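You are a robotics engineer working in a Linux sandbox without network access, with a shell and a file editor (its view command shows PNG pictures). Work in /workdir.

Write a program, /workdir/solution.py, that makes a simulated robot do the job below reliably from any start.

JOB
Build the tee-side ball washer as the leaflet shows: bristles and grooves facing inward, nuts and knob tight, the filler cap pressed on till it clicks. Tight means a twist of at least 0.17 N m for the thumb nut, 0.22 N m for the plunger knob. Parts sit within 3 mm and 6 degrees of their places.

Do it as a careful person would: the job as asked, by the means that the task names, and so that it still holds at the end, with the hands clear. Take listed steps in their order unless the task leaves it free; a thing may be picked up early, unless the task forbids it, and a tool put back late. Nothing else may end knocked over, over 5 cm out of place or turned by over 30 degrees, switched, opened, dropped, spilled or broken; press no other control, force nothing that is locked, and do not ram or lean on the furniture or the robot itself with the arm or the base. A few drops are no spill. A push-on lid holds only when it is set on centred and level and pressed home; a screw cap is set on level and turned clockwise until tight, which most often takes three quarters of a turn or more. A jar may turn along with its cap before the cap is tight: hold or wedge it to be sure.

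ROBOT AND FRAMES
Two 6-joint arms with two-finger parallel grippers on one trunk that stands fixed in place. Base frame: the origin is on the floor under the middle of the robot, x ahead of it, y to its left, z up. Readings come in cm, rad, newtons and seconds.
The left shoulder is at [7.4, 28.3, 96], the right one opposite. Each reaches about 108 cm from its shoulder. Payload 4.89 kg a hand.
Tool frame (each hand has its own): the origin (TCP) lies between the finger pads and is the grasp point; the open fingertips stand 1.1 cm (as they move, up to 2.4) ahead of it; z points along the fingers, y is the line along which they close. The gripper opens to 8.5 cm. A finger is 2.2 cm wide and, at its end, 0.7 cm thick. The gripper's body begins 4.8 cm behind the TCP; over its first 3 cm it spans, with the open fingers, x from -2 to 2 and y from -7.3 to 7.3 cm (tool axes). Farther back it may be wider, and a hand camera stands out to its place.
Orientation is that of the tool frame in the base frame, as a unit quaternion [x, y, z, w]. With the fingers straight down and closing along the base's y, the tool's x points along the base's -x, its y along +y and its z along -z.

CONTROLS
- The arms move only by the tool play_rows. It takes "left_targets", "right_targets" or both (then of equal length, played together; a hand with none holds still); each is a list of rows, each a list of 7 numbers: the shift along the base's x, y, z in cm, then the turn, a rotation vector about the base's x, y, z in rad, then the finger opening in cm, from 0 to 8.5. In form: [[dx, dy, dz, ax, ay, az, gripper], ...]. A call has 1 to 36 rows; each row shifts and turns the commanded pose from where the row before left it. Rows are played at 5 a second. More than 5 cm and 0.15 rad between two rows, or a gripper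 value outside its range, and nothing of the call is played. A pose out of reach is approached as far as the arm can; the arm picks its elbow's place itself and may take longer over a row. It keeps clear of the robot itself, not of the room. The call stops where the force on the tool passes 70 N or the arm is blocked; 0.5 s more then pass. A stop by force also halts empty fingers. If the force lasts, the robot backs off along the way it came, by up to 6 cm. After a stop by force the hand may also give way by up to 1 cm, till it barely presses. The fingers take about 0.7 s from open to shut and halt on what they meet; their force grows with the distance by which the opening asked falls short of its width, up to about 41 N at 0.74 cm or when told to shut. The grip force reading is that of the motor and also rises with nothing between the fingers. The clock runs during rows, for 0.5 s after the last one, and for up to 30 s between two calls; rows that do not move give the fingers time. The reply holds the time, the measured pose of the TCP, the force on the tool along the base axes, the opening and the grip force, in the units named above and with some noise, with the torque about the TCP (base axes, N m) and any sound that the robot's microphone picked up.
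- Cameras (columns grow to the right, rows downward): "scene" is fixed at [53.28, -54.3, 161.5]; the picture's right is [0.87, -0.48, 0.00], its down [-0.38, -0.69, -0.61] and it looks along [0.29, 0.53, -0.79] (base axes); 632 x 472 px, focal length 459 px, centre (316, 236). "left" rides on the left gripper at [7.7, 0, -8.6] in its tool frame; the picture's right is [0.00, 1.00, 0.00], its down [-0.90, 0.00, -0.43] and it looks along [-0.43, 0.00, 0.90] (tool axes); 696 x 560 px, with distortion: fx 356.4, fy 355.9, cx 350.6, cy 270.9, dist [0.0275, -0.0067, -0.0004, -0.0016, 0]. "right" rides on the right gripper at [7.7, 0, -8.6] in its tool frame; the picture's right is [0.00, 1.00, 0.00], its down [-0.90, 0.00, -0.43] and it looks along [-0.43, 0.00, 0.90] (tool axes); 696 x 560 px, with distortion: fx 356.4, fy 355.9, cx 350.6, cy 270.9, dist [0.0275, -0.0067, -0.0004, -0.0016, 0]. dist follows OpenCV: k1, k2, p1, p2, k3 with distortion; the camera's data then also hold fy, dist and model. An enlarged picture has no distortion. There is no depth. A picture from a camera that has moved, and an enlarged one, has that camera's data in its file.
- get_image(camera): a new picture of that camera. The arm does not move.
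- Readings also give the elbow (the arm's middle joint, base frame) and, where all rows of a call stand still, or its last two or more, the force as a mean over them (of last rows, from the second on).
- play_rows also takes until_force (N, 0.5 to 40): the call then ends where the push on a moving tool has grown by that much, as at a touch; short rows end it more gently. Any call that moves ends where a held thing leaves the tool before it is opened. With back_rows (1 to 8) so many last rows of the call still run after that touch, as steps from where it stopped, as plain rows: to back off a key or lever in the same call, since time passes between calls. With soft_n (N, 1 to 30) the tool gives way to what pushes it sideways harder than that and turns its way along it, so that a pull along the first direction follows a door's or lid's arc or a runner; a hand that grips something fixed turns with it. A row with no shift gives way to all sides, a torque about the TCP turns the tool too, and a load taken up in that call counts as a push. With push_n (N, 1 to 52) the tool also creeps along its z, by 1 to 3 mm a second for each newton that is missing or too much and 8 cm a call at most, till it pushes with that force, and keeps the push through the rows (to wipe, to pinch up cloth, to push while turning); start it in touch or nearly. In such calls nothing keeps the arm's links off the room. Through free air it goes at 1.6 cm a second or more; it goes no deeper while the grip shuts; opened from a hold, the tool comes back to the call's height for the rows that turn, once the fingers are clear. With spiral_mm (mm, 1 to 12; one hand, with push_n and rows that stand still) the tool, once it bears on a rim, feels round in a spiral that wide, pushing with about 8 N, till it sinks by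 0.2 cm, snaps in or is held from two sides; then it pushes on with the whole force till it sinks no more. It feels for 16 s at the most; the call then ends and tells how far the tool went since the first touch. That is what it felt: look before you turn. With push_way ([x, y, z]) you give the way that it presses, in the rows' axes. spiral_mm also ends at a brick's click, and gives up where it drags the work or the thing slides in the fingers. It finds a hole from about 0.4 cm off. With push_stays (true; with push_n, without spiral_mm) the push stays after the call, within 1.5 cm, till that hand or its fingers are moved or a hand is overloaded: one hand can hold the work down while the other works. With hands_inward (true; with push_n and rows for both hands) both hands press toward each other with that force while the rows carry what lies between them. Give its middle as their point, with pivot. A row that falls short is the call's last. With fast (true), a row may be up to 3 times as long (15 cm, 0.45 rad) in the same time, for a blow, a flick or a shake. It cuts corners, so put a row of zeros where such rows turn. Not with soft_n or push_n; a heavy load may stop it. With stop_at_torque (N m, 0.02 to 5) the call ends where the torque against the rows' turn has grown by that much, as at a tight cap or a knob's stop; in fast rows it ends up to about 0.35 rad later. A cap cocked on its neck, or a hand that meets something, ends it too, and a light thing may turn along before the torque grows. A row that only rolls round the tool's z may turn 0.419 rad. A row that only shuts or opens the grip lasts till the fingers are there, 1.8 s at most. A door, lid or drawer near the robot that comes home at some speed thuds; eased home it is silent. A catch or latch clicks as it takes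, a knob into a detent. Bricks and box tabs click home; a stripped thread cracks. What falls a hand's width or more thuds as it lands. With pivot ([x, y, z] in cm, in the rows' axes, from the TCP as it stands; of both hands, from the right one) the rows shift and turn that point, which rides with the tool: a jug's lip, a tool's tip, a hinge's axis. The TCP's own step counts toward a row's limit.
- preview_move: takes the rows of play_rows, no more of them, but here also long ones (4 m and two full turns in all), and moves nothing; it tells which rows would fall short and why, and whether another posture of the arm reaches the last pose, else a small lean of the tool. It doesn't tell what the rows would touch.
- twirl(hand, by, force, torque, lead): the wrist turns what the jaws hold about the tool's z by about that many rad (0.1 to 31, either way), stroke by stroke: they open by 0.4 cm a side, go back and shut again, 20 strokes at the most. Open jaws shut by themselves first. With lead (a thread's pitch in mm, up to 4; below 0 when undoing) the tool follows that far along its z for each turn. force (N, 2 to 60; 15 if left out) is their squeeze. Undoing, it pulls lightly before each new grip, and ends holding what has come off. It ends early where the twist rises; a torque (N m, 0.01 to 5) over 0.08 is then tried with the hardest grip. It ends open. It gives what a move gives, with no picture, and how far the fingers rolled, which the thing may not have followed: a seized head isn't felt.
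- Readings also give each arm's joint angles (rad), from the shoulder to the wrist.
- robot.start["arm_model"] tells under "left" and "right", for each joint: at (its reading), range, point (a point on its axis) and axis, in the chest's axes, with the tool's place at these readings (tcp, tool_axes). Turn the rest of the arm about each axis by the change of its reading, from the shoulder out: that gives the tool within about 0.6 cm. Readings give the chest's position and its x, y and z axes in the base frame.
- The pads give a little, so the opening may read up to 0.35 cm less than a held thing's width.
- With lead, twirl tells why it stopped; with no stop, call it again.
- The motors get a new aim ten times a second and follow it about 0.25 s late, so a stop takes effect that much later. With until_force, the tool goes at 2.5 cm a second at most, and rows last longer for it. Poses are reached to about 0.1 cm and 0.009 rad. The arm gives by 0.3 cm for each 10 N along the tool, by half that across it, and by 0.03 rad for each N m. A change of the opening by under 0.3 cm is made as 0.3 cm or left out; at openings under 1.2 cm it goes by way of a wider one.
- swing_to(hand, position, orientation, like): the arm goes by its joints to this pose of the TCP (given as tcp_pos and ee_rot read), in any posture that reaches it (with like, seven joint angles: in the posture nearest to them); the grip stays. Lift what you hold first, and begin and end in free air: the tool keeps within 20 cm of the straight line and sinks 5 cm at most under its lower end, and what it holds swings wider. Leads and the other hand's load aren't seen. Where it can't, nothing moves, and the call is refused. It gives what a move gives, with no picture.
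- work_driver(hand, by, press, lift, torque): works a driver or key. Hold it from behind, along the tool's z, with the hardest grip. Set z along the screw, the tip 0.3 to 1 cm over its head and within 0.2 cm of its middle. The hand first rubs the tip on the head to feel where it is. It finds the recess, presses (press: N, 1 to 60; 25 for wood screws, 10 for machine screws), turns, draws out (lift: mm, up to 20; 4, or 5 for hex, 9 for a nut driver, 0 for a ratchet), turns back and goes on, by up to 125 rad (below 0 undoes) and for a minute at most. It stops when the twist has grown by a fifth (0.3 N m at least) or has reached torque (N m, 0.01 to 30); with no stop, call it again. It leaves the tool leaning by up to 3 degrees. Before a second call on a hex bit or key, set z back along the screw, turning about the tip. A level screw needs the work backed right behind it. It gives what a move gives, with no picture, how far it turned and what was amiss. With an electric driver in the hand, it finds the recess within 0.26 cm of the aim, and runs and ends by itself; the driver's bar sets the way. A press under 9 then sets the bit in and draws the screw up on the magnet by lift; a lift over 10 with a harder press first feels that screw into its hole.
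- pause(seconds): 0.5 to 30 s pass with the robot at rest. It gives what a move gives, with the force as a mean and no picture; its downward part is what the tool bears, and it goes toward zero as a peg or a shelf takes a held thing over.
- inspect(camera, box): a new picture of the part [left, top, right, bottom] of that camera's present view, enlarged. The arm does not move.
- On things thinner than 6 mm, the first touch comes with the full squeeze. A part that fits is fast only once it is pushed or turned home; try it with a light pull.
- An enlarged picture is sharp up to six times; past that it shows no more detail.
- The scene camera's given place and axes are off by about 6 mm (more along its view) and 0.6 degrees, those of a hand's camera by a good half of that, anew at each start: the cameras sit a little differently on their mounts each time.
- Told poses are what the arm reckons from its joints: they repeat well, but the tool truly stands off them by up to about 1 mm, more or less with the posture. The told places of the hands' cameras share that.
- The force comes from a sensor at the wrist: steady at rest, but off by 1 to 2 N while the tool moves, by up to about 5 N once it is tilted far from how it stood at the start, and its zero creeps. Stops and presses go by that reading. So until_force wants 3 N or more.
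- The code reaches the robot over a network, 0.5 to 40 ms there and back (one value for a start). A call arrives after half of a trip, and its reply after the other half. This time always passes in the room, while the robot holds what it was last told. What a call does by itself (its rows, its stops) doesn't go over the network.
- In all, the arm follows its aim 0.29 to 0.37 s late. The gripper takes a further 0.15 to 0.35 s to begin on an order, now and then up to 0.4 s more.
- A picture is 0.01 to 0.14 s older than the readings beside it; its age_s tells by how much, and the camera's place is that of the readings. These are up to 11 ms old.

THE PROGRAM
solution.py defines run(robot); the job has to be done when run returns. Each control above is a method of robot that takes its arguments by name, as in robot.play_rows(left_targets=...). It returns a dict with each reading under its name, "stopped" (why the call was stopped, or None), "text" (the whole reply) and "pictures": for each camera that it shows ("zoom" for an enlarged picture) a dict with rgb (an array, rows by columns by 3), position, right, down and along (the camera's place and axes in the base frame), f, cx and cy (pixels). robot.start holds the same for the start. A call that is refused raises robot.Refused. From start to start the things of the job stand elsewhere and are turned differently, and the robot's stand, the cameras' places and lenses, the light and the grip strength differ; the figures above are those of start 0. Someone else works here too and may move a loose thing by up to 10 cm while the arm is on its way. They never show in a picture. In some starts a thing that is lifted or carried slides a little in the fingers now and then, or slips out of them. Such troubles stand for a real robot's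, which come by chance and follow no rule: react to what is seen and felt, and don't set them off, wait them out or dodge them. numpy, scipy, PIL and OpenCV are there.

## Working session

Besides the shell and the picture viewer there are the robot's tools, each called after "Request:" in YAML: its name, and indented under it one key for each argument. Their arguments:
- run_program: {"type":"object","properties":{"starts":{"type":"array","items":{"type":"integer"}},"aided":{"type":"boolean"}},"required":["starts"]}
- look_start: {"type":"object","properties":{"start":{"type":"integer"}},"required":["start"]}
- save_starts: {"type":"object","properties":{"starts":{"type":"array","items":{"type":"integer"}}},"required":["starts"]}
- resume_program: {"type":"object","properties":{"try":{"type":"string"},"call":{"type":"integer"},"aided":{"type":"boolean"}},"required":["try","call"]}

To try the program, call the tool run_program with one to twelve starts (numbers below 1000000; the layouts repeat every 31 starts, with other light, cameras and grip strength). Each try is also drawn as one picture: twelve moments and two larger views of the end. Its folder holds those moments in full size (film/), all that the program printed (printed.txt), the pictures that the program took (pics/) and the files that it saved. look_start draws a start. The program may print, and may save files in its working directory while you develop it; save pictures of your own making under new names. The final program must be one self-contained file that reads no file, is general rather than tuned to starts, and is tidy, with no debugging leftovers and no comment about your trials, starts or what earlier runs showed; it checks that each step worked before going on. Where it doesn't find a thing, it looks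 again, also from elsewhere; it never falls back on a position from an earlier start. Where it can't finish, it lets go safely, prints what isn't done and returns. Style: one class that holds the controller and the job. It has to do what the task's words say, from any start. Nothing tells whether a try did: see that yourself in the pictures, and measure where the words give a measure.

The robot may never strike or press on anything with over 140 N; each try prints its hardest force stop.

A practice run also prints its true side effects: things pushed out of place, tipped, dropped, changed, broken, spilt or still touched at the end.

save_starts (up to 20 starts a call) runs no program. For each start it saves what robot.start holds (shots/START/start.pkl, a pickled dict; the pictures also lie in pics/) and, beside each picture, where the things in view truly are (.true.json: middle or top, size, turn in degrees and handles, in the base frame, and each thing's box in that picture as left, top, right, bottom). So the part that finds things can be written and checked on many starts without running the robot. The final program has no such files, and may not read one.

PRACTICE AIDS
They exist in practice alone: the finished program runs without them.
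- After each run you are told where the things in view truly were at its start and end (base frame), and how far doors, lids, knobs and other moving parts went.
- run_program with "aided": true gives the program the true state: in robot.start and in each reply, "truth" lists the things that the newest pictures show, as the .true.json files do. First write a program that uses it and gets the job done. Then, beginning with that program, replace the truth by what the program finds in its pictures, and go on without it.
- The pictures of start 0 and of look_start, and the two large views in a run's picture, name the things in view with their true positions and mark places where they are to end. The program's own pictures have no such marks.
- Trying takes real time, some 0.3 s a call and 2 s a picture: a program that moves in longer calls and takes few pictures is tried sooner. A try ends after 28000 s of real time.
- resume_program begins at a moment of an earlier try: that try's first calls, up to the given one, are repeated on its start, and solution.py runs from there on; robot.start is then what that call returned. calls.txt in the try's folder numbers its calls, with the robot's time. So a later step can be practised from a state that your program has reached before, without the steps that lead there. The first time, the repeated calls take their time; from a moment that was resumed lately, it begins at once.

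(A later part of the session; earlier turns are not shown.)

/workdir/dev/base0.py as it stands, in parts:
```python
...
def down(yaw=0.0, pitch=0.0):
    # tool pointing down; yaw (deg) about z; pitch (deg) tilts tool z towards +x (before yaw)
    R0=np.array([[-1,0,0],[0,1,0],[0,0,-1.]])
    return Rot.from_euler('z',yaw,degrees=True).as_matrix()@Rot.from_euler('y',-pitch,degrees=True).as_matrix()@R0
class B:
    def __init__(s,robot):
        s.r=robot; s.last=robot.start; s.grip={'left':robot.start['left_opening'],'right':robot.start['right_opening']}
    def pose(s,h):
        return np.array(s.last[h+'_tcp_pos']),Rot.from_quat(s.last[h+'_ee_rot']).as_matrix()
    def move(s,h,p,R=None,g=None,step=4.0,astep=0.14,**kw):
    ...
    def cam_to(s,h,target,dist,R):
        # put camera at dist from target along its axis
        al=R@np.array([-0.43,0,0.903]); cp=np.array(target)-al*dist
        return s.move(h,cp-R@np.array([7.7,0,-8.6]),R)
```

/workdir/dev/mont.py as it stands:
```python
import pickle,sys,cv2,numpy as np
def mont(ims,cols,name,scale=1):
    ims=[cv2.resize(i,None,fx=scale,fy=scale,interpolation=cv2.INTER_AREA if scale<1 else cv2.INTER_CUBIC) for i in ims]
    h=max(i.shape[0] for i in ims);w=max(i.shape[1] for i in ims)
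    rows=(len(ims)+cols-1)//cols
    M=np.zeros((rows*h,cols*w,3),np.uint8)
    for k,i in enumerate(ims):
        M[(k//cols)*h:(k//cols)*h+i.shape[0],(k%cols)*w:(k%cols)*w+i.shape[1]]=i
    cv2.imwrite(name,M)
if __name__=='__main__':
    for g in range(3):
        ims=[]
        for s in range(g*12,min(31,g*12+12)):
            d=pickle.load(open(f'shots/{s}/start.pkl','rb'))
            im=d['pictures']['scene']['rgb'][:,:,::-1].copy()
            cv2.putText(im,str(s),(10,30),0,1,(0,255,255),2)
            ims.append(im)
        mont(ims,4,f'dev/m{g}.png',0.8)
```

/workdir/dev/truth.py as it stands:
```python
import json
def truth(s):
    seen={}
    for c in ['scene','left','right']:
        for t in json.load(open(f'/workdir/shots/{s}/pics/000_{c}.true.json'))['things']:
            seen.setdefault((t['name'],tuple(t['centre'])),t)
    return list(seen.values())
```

View /workdir/dev/l0.png

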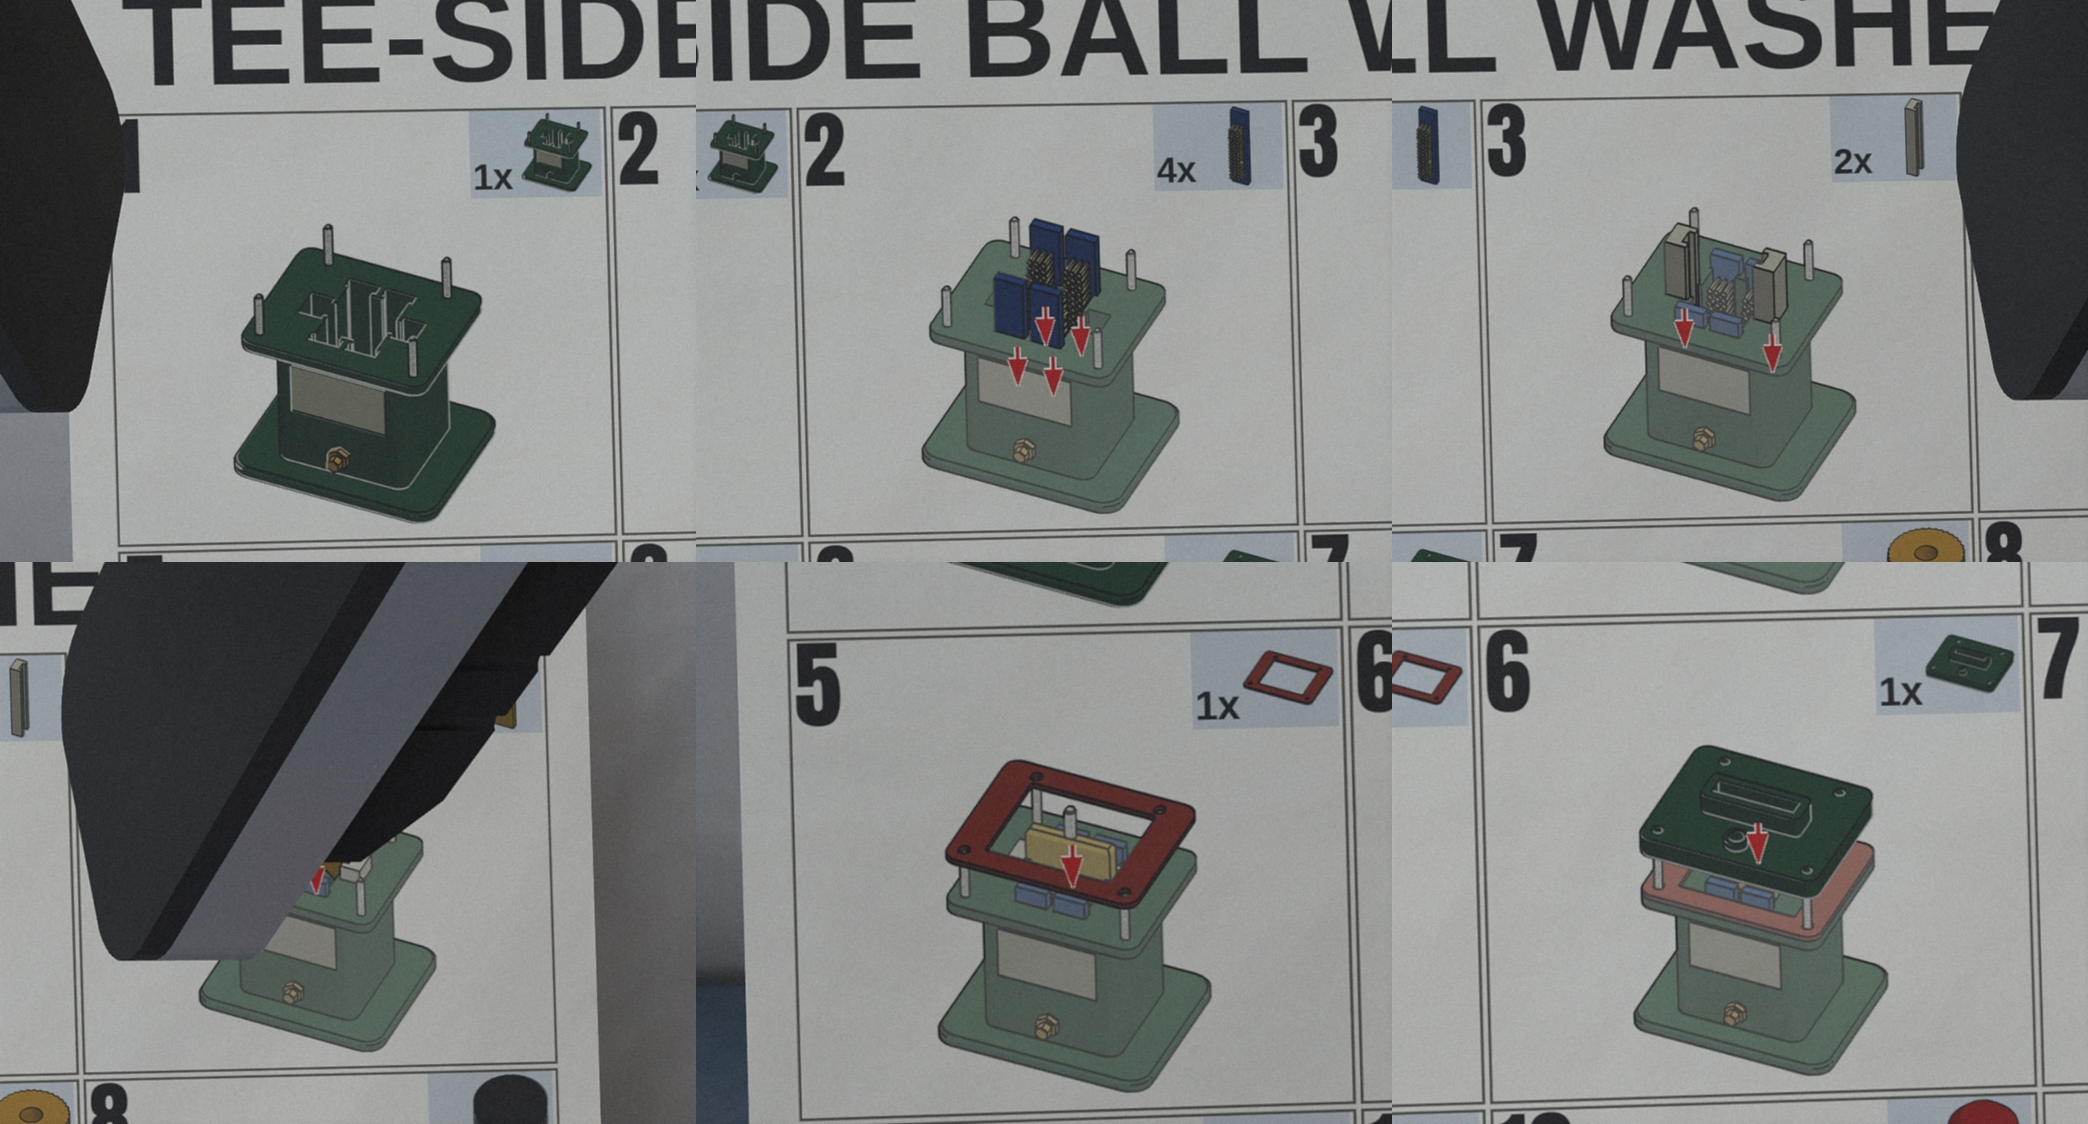

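View /workdir/dev/l1.png

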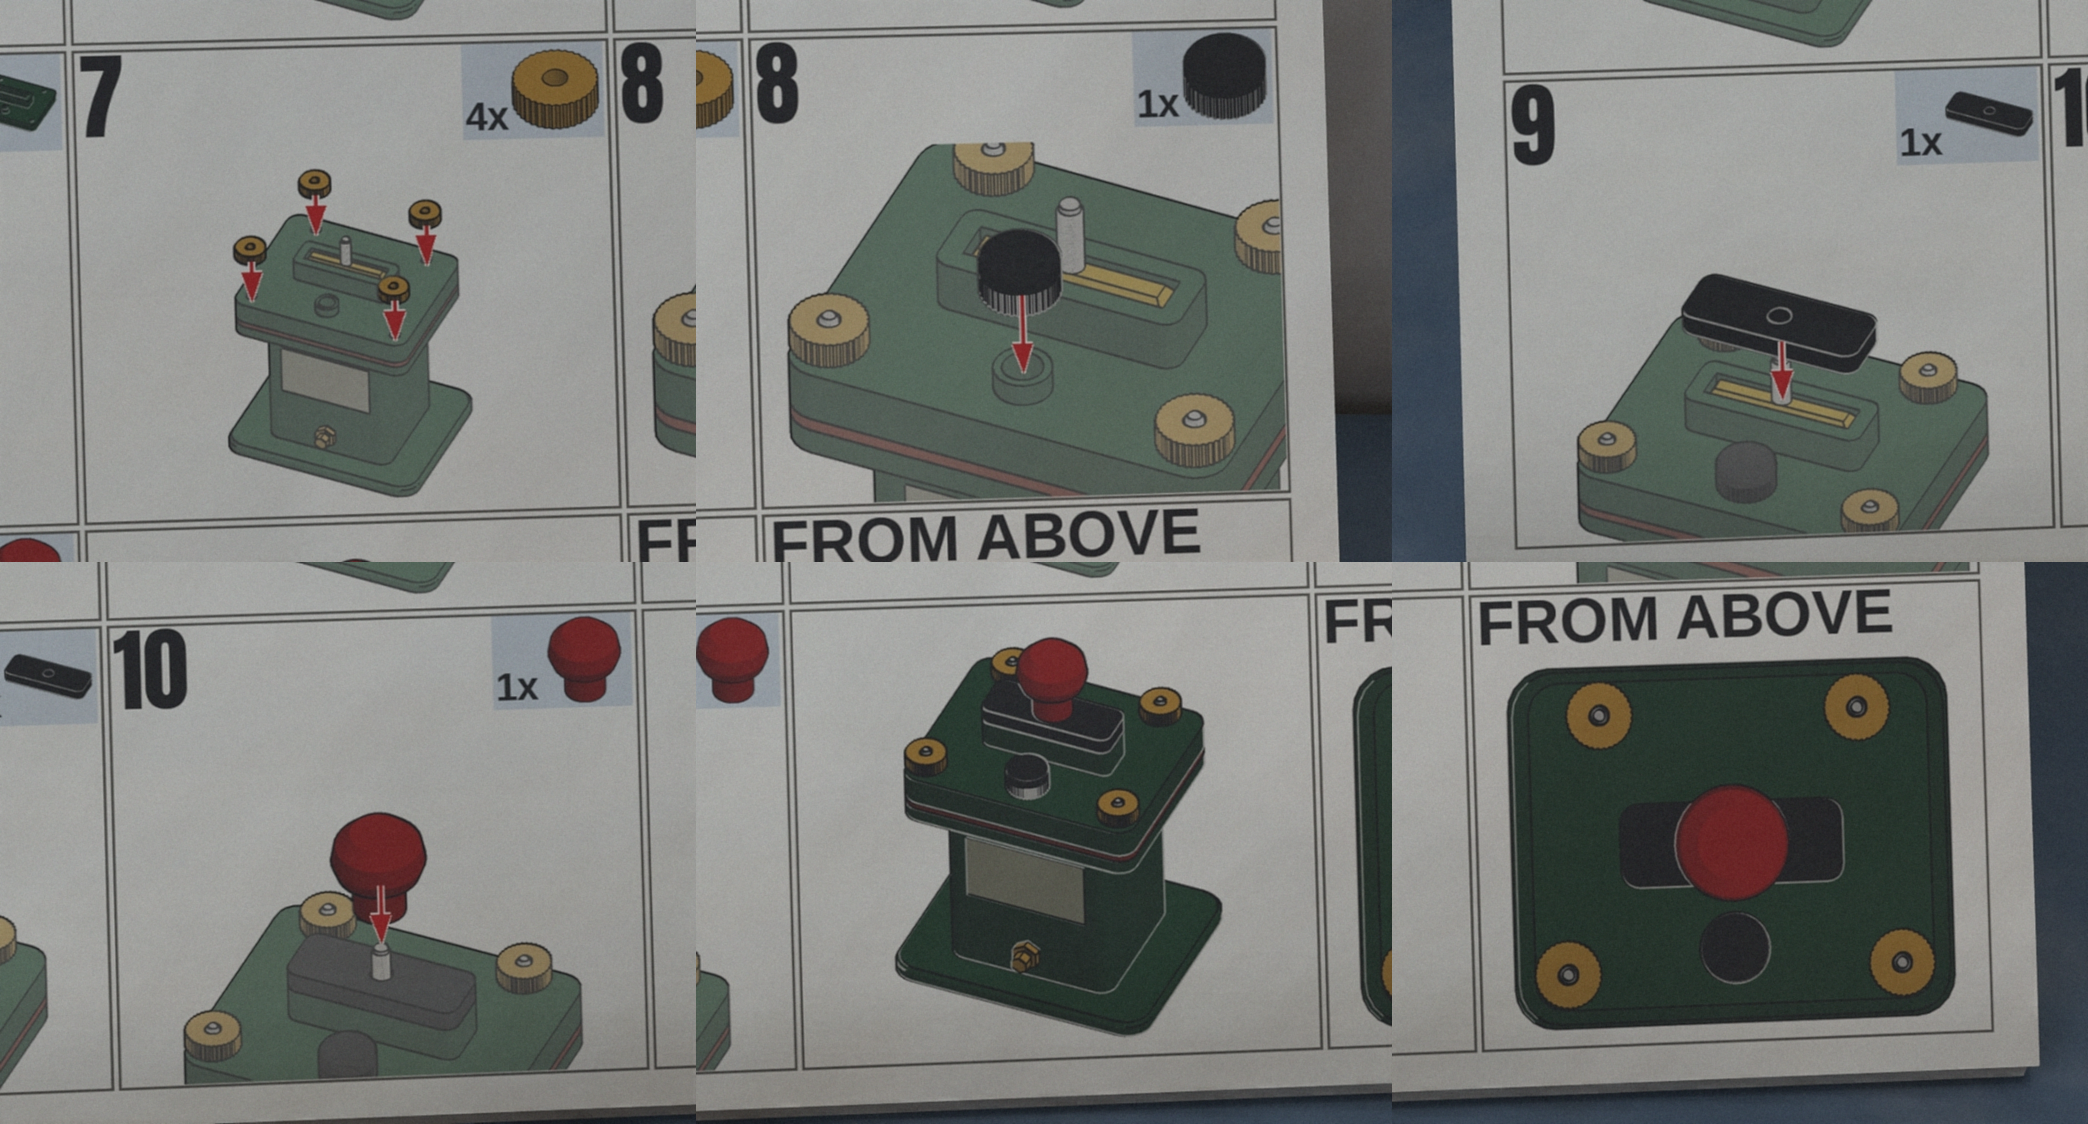

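View /workdir/dev/l2.png

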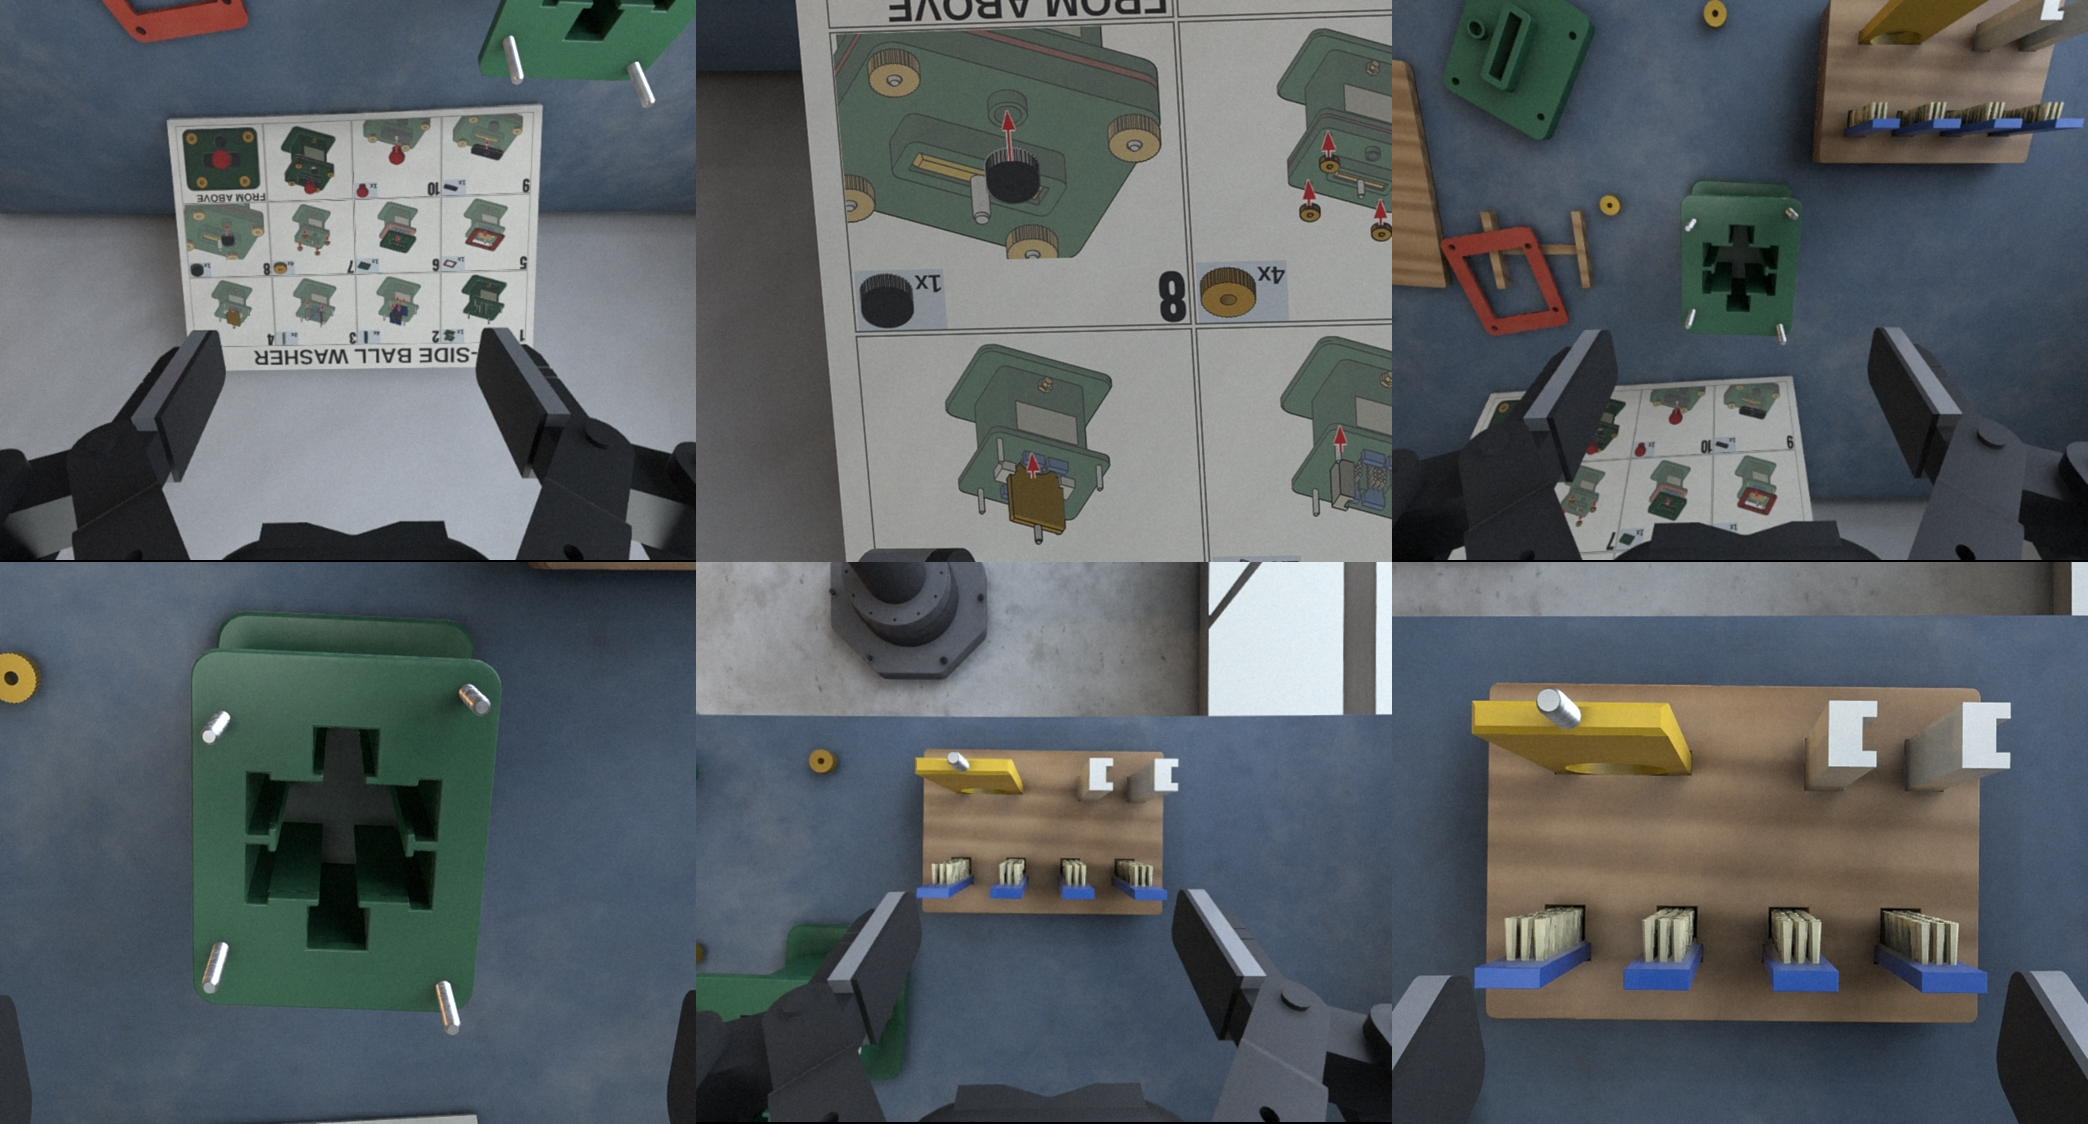

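View /workdir/dev/l3.png

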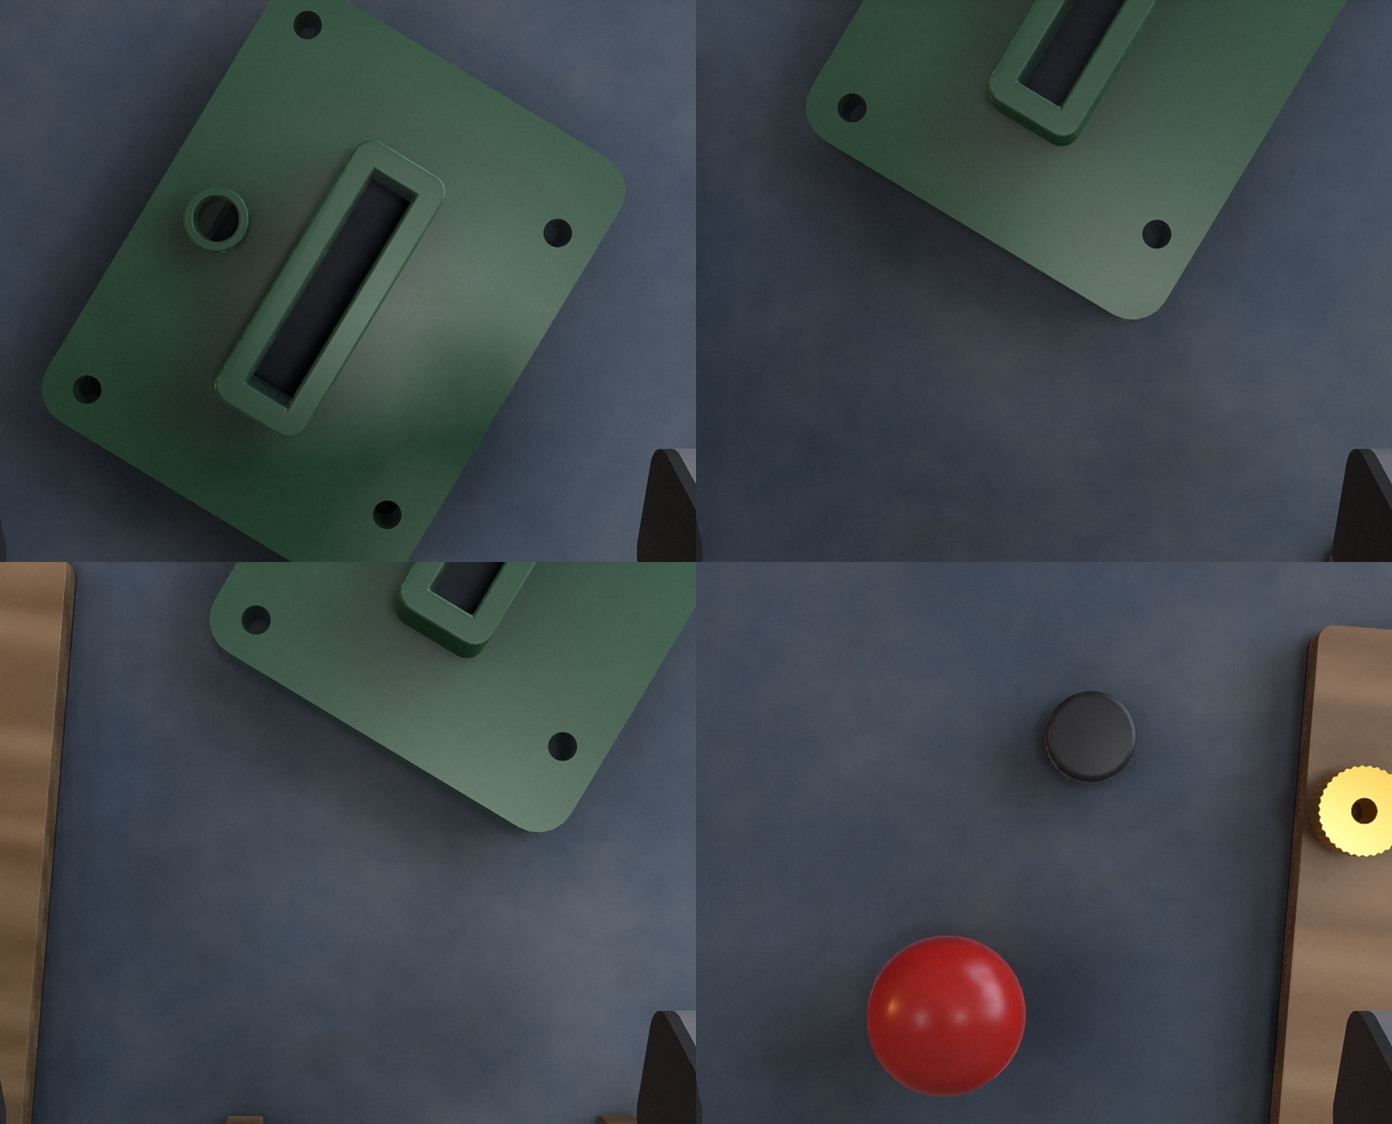

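```bash
cd /workdir; python3 - <<'E'
import sys,pickle; sys.path.insert(0,'/workdir/dev')
from truth import truth
import numpy as np
sz={}
for s in range(31):
    T=truth(s)
    for t in T: sz.setdefault(t['name'],set()).add(tuple(t['size']))
    p=[t for t in T if t['name']=='ball paddle'][0]
    a=np.radians(p['yaw']); Rm=np.array([[np.cos(a),np.sin(a)],[-np.sin(a),np.cos(a)]])
    print(s,[(t['name'][0],*np.round(Rm@(np.array(t['centre'][:2])-p['centre'][:2]),1).tolist(),t['yaw']-p['yaw'],t['tilt']) for t in T if t['name'] in('brush strip','guide rail')]) if s<8 else None
print(sz)
for s in [0,1,5]:
    d=pickle.load(open(f'shots/{s}/start.pkl','rb'))
    for c in ['left','right']:
        p=d['pictures'][c]
        from scipy.spatial.transform import Rotation as Rot
        R=Rot.from_quat(d[c+'_ee_rot']).as_matrix()
        print(s,c,p['rgb'].shape,p['f'],p['cx'],p['cy'],p.get('dist'),p.get('model'),np.round(R.T@(p['position']-np.array(d[c+'_tcp_pos'])),2),np.round(R.T@p['along'],3),np.round(R.T@p['right'],3))
for s in range(31):
    d=pickle.load(open(f'shots/{s}/start.pkl','rb'))
    print(s,[(d['pictures'][c]['rgb'].shape[:2],round(d['pictures'][c]['f'])) for c in ['left','right','scene']],d['left_ee_rot'],d['right_ee_rot'],d['left_joint angles'][6],d['right_joint angles'][6])
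E
cat dev/base0.py > solution.py; cat >> solution.py <<'E'
def zoom_on(b,cam,pt,rad):
    p,R=b.pose(cam); c=p+R@np.array([7.7,0,-8.6]); al=R@np.array([-0.43,0,0.903]); ri=R[:,1]; dn=np.cross(al,ri)
    P=b.r.start['pictures'][cam]
    d=np.array(pt)-c; z=d@al; u=P['cx']+P['f']*(d@ri)/z; v=P['cy']+P['f']*(d@dn)/z; r=P['f']*rad/z
    H,W=P['rgb'].shape[:2]
    return b.r.inspect(camera=cam,box=[int(max(0,u-r*1.24)),int(max(0,v-r)),int(min(W,u+r*1.24)),int(min(H,v+r))])
def run(robot):
    b=B(robot)
    T={}
    for t in robot.start['truth']: T.setdefault(t['name'],[]).append(t)
    print(T['washer tub'])
    c=np.array(T['washer tub'][0]['centre']); c[2]=86
    b.move('right',[50,-35,112],down(0))
    for yaw,pitch,dist in [(0,0,24),(45,0,24),(90,0,24),(135,0,24),(160,0,24),(90,-25,24),(0,-25,24),(-45,0,24),(-90,0,24),(-90,-25,24),(-135,0,24),(-160,0,24),(-90,20,26),(0,30,28),(0,0,32)]:
        r=b.cam_to('left',c,dist,down(yaw,pitch)); r=b.move('left',b.pose('left')[0])
        print(yaw,pitch,r['left_tcp_pos'],r['left_joint angles'])
        robot.get_image(camera='left')
        zoom_on(b,'left',c,8 if pitch<10 else 12)
E
```

```text
0 [('b', -12.5, 7.7, 0.0, 1), ('b', -7.5, 7.7, 0.0, 1), ('b', -2.5, 7.7, 0.0, 1), ('b', 2.5, 7.7, 0.0, 1), ('g', -13.5, -0.0, 0.0, 0), ('g', -9.0, 0.0, 0.0, 0)]
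1 [('b', -12.4, 7.7, 0.0, 1), ('b', -7.5, 7.7, 0.0, 1), ('b', -2.4, 7.7, 0.0, 1), ('b', 2.5, 7.7, 0.0, 1), ('g', -13.5, 0.0, 0.0, 0), ('g', -9.0, 0.0, 0.0, 0)]
2 [('b', -12.5, 7.7, 0.0, 1), ('b', -7.5, 7.7, 0.0, 1), ('b', -2.5, 7.7, 0.0, 1), ('b', 2.5, 7.6, 0.0, 1), ('g', -13.5, 0.1, 0.0, 0), ('g', -9.0, 0.0, 0.0, 0)]
3 [('b', -12.5, 7.7, 0.0, 1), ('b', -7.5, 7.7, 0.0, 1), ('b', -2.4, 7.7, 0.0, 1), ('b', 2.5, 7.7, 0.0, 1), ('g', -13.4, -0.0, 0.0, 0), ('g', -9.0, 0.0, 0.0, 0)]
4 [('b', -12.6, 7.6, 0.0, 1), ('b', -7.6, 7.7, 0.0, 1), ('b', -2.6, 7.7, 0.0, 1), ('b', 2.4, 7.7, 0.0, 1), ('g', -13.6, -0.0, 0.0, 0), ('g', -9.0, -0.0, 0.0, 0)]
5 [('b', -12.5, 7.7, 0.0, 1), ('b', -7.4, 7.7, 0.0, 1), ('b', -2.5, 7.6, 0.0, 1), ('b', 2.5, 7.7, 0.0, 1), ('g', -13.5, 0.1, 0.0, 0), ('g', -9.0, 0.1, 0.0, 0)]
6 [('b', -12.6, 7.5, 0.0, 1), ('b', -7.6, 7.5, 0.0, 1), ('b', -2.6, 7.6, 0.0, 1), ('b', 2.4, 7.7, 0.0, 1), ('g', -13.5, -0.2, 0.0, 0), ('g', -9.0, -0.1, 0.0, 0)]
7 [('b', -12.5, 7.8, 0.0, 1), ('b', -7.5, 7.7, 0.0, 1), ('b', -2.5, 7.8, 0.0, 1), ('b', 2.5, 7.7, 0.0, 1), ('g', -13.5, 0.1, 0.0, 0), ('g', -9.0, 0.1, 0.0, 0)]
{'washer tub': {(15.0, 12.0, 15.1)}, 'brush strip': {(2.2, 2.2, 11.6)}, 'guide rail': {(1.6, 2.2, 11.6)}, 'ball paddle': {(6.0, 1.0, 16.3)}, 'lid gasket': {(13.6, 10.9, 0.4)}, 'washer cover': {(13.6, 10.9, 3.2)}, 'splash bumper': {(7.6, 2.8, 0.9)}, 'thumb nut': {(2.3, 2.3, 1.1)}, 'plunger knob': {(3.9, 3.9, 4.1)}, 'filler cap': {(2.4, 2.4, 1.3)}}
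0 left (560, 696, 3) 356.4 350.6 270.9 [ 0.0275 -0.0067 -0.0004 -0.0016  0.    ] radial [ 7.58 -0.1  -8.73] [-0.43   0.001  0.903] [-0.001  1.    -0.001]
0 right (560, 696, 3) 356.4 350.6 270.9 [ 0.0275 -0.0067 -0.0004 -0.0016  0.    ] radial [ 7.63  0.07 -8.68] [-0.43  -0.001  0.903] [-0.     1.     0.001]
1 left (560, 696, 3) 356.4 350.6 270.9 [ 0.0275 -0.0067 -0.0004 -0.0016  0.    ] radial [ 7.6  -0.12 -8.71] [-0.43   0.003  0.903] [ 0.001  1.    -0.002]
1 right (560, 696, 3) 356.4 350.6 270.9 [ 0.0275 -0.0067 -0.0004 -0.0016  0.    ] radial [ 7.61  0.05 -8.7 ] [-0.43   0.002  0.903] [ 0.002  1.    -0.001]
5 left (560, 696, 3) 356.4 350.6 270.9 [ 0.0275 -0.0067 -0.0004 -0.0016  0.    ] radial [ 7.58 -0.09 -8.73] [-0.43   0.     0.903] [-0.001  1.    -0.001]
5 right (560, 696, 3) 356.4 350.6 270.9 [ 0.0275 -0.0067 -0.0004 -0.0016  0.    ] radial [ 7.62  0.05 -8.69] [-0.43  -0.     0.903] [-0.002  1.    -0.001]
0 [((560, 696), 356), ((560, 696), 356), ((472, 632), 459)] [0.0, 1.0, -0.001, 0.0] [0.001, 1.0, 0.001, 0.0] -0.103 0.204
1 [((560, 696), 356), ((560, 696), 356), ((472, 632), 470)] [0.0, 1.0, -0.001, 0.0] [0.001, 1.0, 0.0, 0.001] -0.08 0.288
2 [((560, 696), 356), ((560, 696), 356), ((472, 632), 422)] [0.001, 1.0, 0.0, 0.0] [0.001, 1.0, 0.0, 0.0] -0.099 0.161
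3 [((560, 696), 356), ((560, 696), 356), ((472, 632), 477)] [0.0, 1.0, 0.0, 0.0] [0.001, 1.0, 0.0, 0.0] 0.089 0.157
4 [((560, 696), 356), ((560, 696), 356), ((472, 632), 555)] [0.0, 1.0, 0.0, 0.0] [0.0, 1.0, 0.0, 0.0] -0.225 0.223
5 [((560, 696), 356), ((560, 696), 356), ((472, 632), 521)] [0.0, 1.0, 0.0, 0.0] [0.0, 1.0, 0.0, 0.0] -0.883 0.22
6 [((560, 696), 356), ((560, 696), 356), ((472, 632), 438)] [0.0, 1.0, 0.0, 0.0] [0.0, 1.0, -0.001, 0.0] 0.047 -0.141
7 [((560, 696), 356), ((560, 696), 356), ((472, 632), 560)] [0.0, 1.0, 0.0, 0.0] [0.0, 1.0, 0.0, 0.0] 0.105 0.248
8 [((560, 696), 356), ((560, 696), 356), ((472, 632), 581)] [0.0, 1.0, 0.0, 0.0] [0.0, 1.0, 0.0, 0.0] 0.141 -0.075
9 [((560, 696), 356), ((560, 696), 356), ((472, 632), 454)] [0.001, 1.0, 0.0, 0.0] [0.001, 1.0, 0.001, 0.001] -0.108 0.183
10 [((560, 696), 356), ((560, 696), 356), ((472, 632), 471)] [0.0, 1.0, 0.0, 0.0] [0.001, 1.0, 0.0, -0.002] -0.028 0.079
11 [((560, 696), 356), ((560, 696), 356), ((472, 632), 524)] [0.0, 1.0, 0.0, 0.001] [0.0, 1.0, 0.0, 0.0] 0.017 0.251
12 [((560, 696), 356), ((560, 696), 356), ((472, 632), 462)] [0.001, 1.0, 0.0, 0.0] [0.001, 1.0, 0.0, 0.0] 0.066 0.147
13 [((560, 696), 356), ((560, 696), 356), ((472, 632), 648)] [0.0, 1.0, 0.0, 0.0] [0.001, 1.0, 0.0, 0.0] 0.115 -0.045
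14 [((560, 696), 356), ((560, 696), 356), ((472, 632), 453)] [0.0, 1.0, 0.0, 0.0] [0.0, 1.0, 0.0, 0.0] 0.042 -0.007
15 [((560, 696), 356), ((560, 696), 356), ((472, 632), 582)] [0.001, 1.0, 0.0, 0.0] [0.0, 1.0, 0.0, 0.0] -0.314 0.195
16 [((560, 696), 356), ((560, 696), 356), ((472, 632), 496)] [0.001, 1.0, 0.0, 0.0] [0.001, 1.0, 0.0, 0.0] 0.155 0.227
17 [((560, 696), 356), ((560, 696), 356), ((472, 632), 648)] [0.001, 1.0, 0.0, 0.0] [0.0, 1.0, 0.0, 0.0] -0.159 0.25
18 [((560, 696), 356), ((560, 696), 356), ((472, 632), 433)] [0.001, 1.0, 0.0, 0.0] [0.001, 1.0, 0.001, 0.0] 0.075 0.19
19 [((560, 696), 356), ((560, 696), 356), ((472, 632), 594)] [0.0, 1.0, 0.0, 0.0] [0.0, 1.0, 0.0, 0.0] 0.054 0.225
20 [((560, 696), 356), ((560, 696), 356), ((472, 632), 479)] [0.0, 1.0, 0.0, 0.0] [0.001, 1.0, 0.0, 0.0] -0.091 0.131
21 [((560, 696), 356), ((560, 696), 356), ((472, 632), 452)] [0.002, 1.0, 0.001, -0.001] [0.0, 1.0, 0.0, 0.0] 0.026 0.209
22 [((560, 696), 356), ((560, 696), 356), ((472, 632), 440)] [0.001, 1.0, 0.001, -0.001] [0.001, 1.0, 0.0, -0.001] -0.066 -0.058
23 [((560, 696), 356), ((560, 696), 356), ((472, 632), 648)] [0.0, 1.0, 0.0, 0.0] [0.001, 1.0, 0.0, 0.0] -0.867 -0.094
24 [((560, 696), 356), ((560, 696), 356), ((472, 632), 550)] [0.0, 1.0, 0.0, 0.0] [0.0, 1.0, 0.0, 0.0] 0.138 0.051
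25 [((560, 696), 356), ((560, 696), 356), ((472, 632), 537)] [0.0, 1.0, 0.0, 0.0] [0.0, 1.0, 0.0, 0.0] -0.234 0.22
26 [((560, 696), 356), ((560, 696), 356), ((472, 632), 622)] [0.001, 1.0, -0.001, -0.001] [-0.001, 1.0, -0.001, 0.0] -0.881 0.127
27 [((560, 696), 356), ((560, 696), 356), ((472, 632), 562)] [0.0, 1.0, 0.0, 0.001] [0.0, 1.0, 0.0, 0.0] -0.073 0.033
28 [((560, 696), 356), ((560, 696), 356), ((472, 632), 543)] [0.0, 1.0, -0.001, -0.001] [0.002, 1.0, 0.001, 0.0] -0.246 0.298
29 [((560, 696), 356), ((560, 696), 356), ((472, 632), 486)] [0.0, 1.0, 0.0, 0.0] [0.001, 1.0, 0.0, 0.0] -0.068 0.084
30 [((560, 696), 356), ((560, 696), 356), ((472, 632), 435)] [0.0, 1.0, 0.0, 0.0] [0.001, 1.0, 0.0, 0.0] -0.065 0.169
```

Request:
run_program:
  starts: [9]
  aided: true

```text
start 9: the program crashed; ended at 0 s after 1 calls; force stops 0; side effects: none; picture: runs/005_start9/film.png
truly, at the start (base frame, cm): washer tub middle [72.2, 19.3, 81.5], turned -87.0 degrees; brush strip middle [77.5, 48.8, 80.4], turned -84.0 degrees; brush strip middle [78.0, 43.9, 80.4], turned -84.0 degrees; brush strip middle [78.5, 38.9, 80.4], turned -84.0 degrees; brush strip middle [79.0, 33.9, 80.4], turned -84.0 degrees; guide rail middle [69.8, 49.1, 80.4], turned -84.0 degrees; guide rail middle [70.2, 44.6, 80.4], turned -84.0 degrees; ball paddle middle [71.1, 35.6, 82.8], turned -84.0 degrees; lid gasket middle [95.5, 20.8, 74.2], turned 96.0 degrees; washer cover middle [70.2, -0.8, 75.6], turned -92.0 degrees; splash bumper middle [88.2, -33.0, 74.4], turned -153.0 degrees; thumb nut middle [79.4, -10.1, 74.5], turned 155.0 degrees; thumb nut middle [64.0, -34.0, 74.5], turned 132.0 degrees; thumb nut middle [66.0, -17.3, 75.5], turned 127.0 degrees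; thumb nut middle [61.3, -9.4, 74.5], turned 131.0 degrees; plunger knob middle [71.8, -34.9, 76.0], turned -150.0 degrees
truly, at the end (base frame, cm): washer tub middle [72.2, 19.3, 81.5], turned -87.0 degrees; brush strip middle [77.5, 48.8, 80.4], turned -84.0 degrees; brush strip middle [78.0, 43.9, 80.4], turned -84.0 degrees; brush strip middle [78.5, 38.9, 80.4], turned -84.0 degrees; brush strip middle [79.0, 33.9, 80.4], turned -84.0 degrees; guide rail middle [69.8, 49.1, 80.4], turned -84.0 degrees; guide rail middle [70.2, 44.6, 80.4], turned -84.0 degrees; ball paddle middle [71.1, 35.6, 82.8], turned -84.0 degrees; lid gasket middle [95.5, 20.8, 74.2], turned 96.0 degrees; washer cover middle [70.2, -0.8, 75.6], turned -92.0 degrees; splash bumper middle [88.2, -33.0, 74.4], turned -153.0 degrees; thumb nut middle [79.4, -10.1, 74.5], turned 155.0 degrees; thumb nut middle [64.0, -34.0, 74.5], turned 132.0 degrees; thumb nut middle [66.0, -17.3, 75.5], turned 127.0 degrees; thumb nut middle [61.3, -9.4, 74.5], turned 131.0 degrees; plunger knob middle [71.8, -34.9, 76.0], turned -150.0 degrees
[{'name': 'washer tub', 'centre': [72.2, 19.3, 81.5], 'size': [15.0, 12.0, 15.1], 'yaw': -87.0, 'tilt': 0, 'foot_top_z': [74.0, 89.1]}]
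Traceback (most recent call last):
  File "solution.py", line 40, in run
    b.move('right',[50,-35,112],down(0))
    ~~~~~~^^^^^^^^^^^^^^^^^^^^^^^^^^^^^^
  File "solution.py", line 21, in move
    s.last=s.r.play_rows(**{h+'_targets':rows[i:i+36]},**kw)
           ~~~~~~~~~~~~~^^^^^^^^^^^^^^^^^^^^^^^^^^^^^^^^^^^^
Refused: 8.53 is not a number from 0 to 8.5
```

```bash
cd /workdir; sed -i "s/s.grip={'left':robot.start\['left_opening'\],'right':robot.start\['right_opening'\]}/s.grip={h:min(8.5,max(0,robot.start[h+'_opening'])) for h in ('left','right')}/" dev/base0.py solution.py; grep -n "s.grip=" solution.py
```

```text
9:        s.r=robot; s.last=robot.start; s.grip={h:min(8.5,max(0,robot.start[h+'_opening'])) for h in ('left','right')}
```

Request:
run_program:
  starts: [9]
  aided: true

```text
start 9: the program ran to its end; ended at 49 s after 61 calls; force stops 0; side effects: none; picture: runs/006_start9/film.png
truly, at the start (base frame, cm): washer tub middle [72.2, 19.3, 81.5], turned -87.0 degrees; brush strip middle [77.5, 48.8, 80.4], turned -84.0 degrees; brush strip middle [78.0, 43.9, 80.4], turned -84.0 degrees; brush strip middle [78.5, 38.9, 80.4], turned -84.0 degrees; brush strip middle [79.0, 33.9, 80.4], turned -84.0 degrees; guide rail middle [69.8, 49.1, 80.4], turned -84.0 degrees; guide rail middle [70.2, 44.6, 80.4], turned -84.0 degrees; ball paddle middle [71.1, 35.6, 82.8], turned -84.0 degrees; lid gasket middle [95.5, 20.8, 74.2], turned 96.0 degrees; washer cover middle [70.2, -0.8, 75.6], turned -92.0 degrees; splash bumper middle [88.2, -33.0, 74.4], turned -153.0 degrees; thumb nut middle [79.4, -10.1, 74.5], turned 155.0 degrees; thumb nut middle [64.0, -34.0, 74.5], turned 132.0 degrees; thumb nut middle [66.0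, -17.3, 75.5], turned 127.0 degrees; thumb nut middle [61.3, -9.4, 74.5], turned 131.0 degrees; plunger knob middle [71.8, -34.9, 76.0], turned -150.0 degrees
truly, at the end (base frame, cm): washer tub middle [72.2, 19.3, 81.5], turned -87.0 degrees; brush strip middle [77.5, 48.8, 80.4], turned -84.0 degrees; brush strip middle [78.0, 43.9, 80.4], turned -84.0 degrees; brush strip middle [78.5, 38.9, 80.4], turned -84.0 degrees; brush strip middle [79.0, 33.9, 80.4], turned -84.0 degrees; guide rail middle [69.8, 49.1, 80.4], turned -84.0 degrees; guide rail middle [70.2, 44.6, 80.4], turned -84.0 degrees; ball paddle middle [71.1, 35.6, 82.8], turned -84.0 degrees; lid gasket middle [95.5, 20.8, 74.2], turned 96.0 degrees; washer cover middle [70.2, -0.8, 75.6], turned -92.0 degrees; splash bumper middle [88.2, -33.0, 74.4], turned -153.0 degrees; thumb nut middle [79.4, -10.1, 74.5], turned 155.0 degrees; thumb nut middle [64.0, -34.0, 74.5], turned 132.0 degrees; thumb nut middle [66.0, -17.3, 75.5], turned 127.0 degrees; thumb nut middle [61.3, -9.4, 74.5], turned 131.0 degrees; plunger knob middle [71.8, -34.9, 76.0], turned -150.0 degrees
[{'name': 'washer tub', 'centre': [72.2, 19.3, 81.5], 'size': [15.0, 12.0, 15.1], 'yaw': -87.0, 'tilt': 0, 'foot_top_z': [74.0, 89.1]}]
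0 0 [69.52, 19.3, 99.05] [0.143, 0.45, 0.0, 1.405, 1.855, 1.571, 0.141]
45 0 [70.39, 17.44, 99.07] [0.169, 0.485, 0.0, 1.353, 1.836, 1.573, 0.96]
90 0 [72.18, 16.69, 99.07] [0.176, 0.529, 0.0, 1.285, 1.817, 1.573, 1.742]
135 0 [74.05, 17.48, 99.08] [0.159, 0.565, 0.0, 1.227, 1.796, 1.567, 2.519]
160 0 [74.66, 18.32, 99.06] [0.145, 0.572, 0.0, 1.216, 1.792, 1.567, 2.934]
90 -25 [72.17, 22.45, 98.98] [-0.061, 0.449, 0.0, 1.461, 1.885, 1.141, 1.508]
0 -25 [75.27, 19.33, 98.99] [0.115, 0.909, 0.0, 0.585, 1.058, 1.525, 0.103]
-45 0 [70.33, 21.18, 99.03] [0.113, 0.452, 0.0, 1.405, 1.861, 1.569, -0.672]
-90 0 [72.22, 21.89, 99.09] [0.099, 0.49, 0.0, 1.346, 1.836, 1.571, -1.475]
-90 -25 [72.23, 16.14, 98.99] [0.321, 0.656, 0.0, 1.103, 1.609, 1.986, -1.218]
-135 0 [74.03, 21.22, 99.05] [0.105, 0.538, 0.0, 1.272, 1.808, 1.567, -2.244]
-160 0 [74.66, 20.21, 99.08] [0.12, 0.562, 0.0, 1.232, 1.792, 1.571, -2.677]
-90 20 [72.19, 27.55, 98.81] [-0.11, 0.436, 0.0, 1.461, 1.859, 1.225, -1.688]
0 30 [60.09, 19.29, 98.33] [0.209, 0.138, 0.0, 2.086, 2.742, 1.674, 0.183]
0 0 [66.1, 19.29, 106.23] [0.152, 0.337, 0.0, 1.377, 1.714, 1.573, 0.152]
```

```bash
cd /workdir; python3 - <<'E'
import sys; sys.path.insert(0,'dev')
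from mont import *
import glob
fs=sorted(glob.glob('runs/006_start9/pics/*_zoom.png'))
print(fs)
ims=[cv2.imread(f) for f in fs]
mont([ims[i] for i in [0,2,5,6,12,13]],3,'dev/l0.png')
E
cat runs/006_start9/pics/006_zoom.json runs/006_start9/pics/005_left.json
```

```text
['runs/006_start9/pics/006_zoom.png', 'runs/006_start9/pics/010_zoom.png', 'runs/006_start9/pics/015_zoom.png', 'runs/006_start9/pics/019_zoom.png', 'runs/006_start9/pics/024_zoom.png', 'runs/006_start9/pics/028_zoom.png', 'runs/006_start9/pics/033_zoom.png', 'runs/006_start9/pics/037_zoom.png', 'runs/006_start9/pics/042_zoom.png', 'runs/006_start9/pics/046_zoom.png', 'runs/006_start9/pics/051_zoom.png', 'runs/006_start9/pics/055_zoom.png', 'runs/006_start9/pics/060_zoom.png', 'runs/006_start9/pics/064_zoom.png', 'runs/006_start9/pics/069_zoom.png']
{"position": [61.93, 19.19, 107.75], "right": [0.0023, 1.0, 0.0017], "down": [0.903, -0.0028, 0.4296], "along": [0.4296, 0.0006, -0.903], "f": 846.3, "cx": 348.7, "cy": 279.3, "age_s": 0.037}{"position": [61.93, 19.19, 107.75], "right": [0.0023, 1.0, 0.0017], "down": [0.903, -0.0028, 0.4296], "along": [0.4296, 0.0006, -0.903], "f": 356.4, "cx": 350.6, "cy": 270.9, "fy": 355.9, "dist": [0.0275, -0.0067, -0.0004, -0.0016, 0], "model": "radial", "age_s": 0.027}
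```

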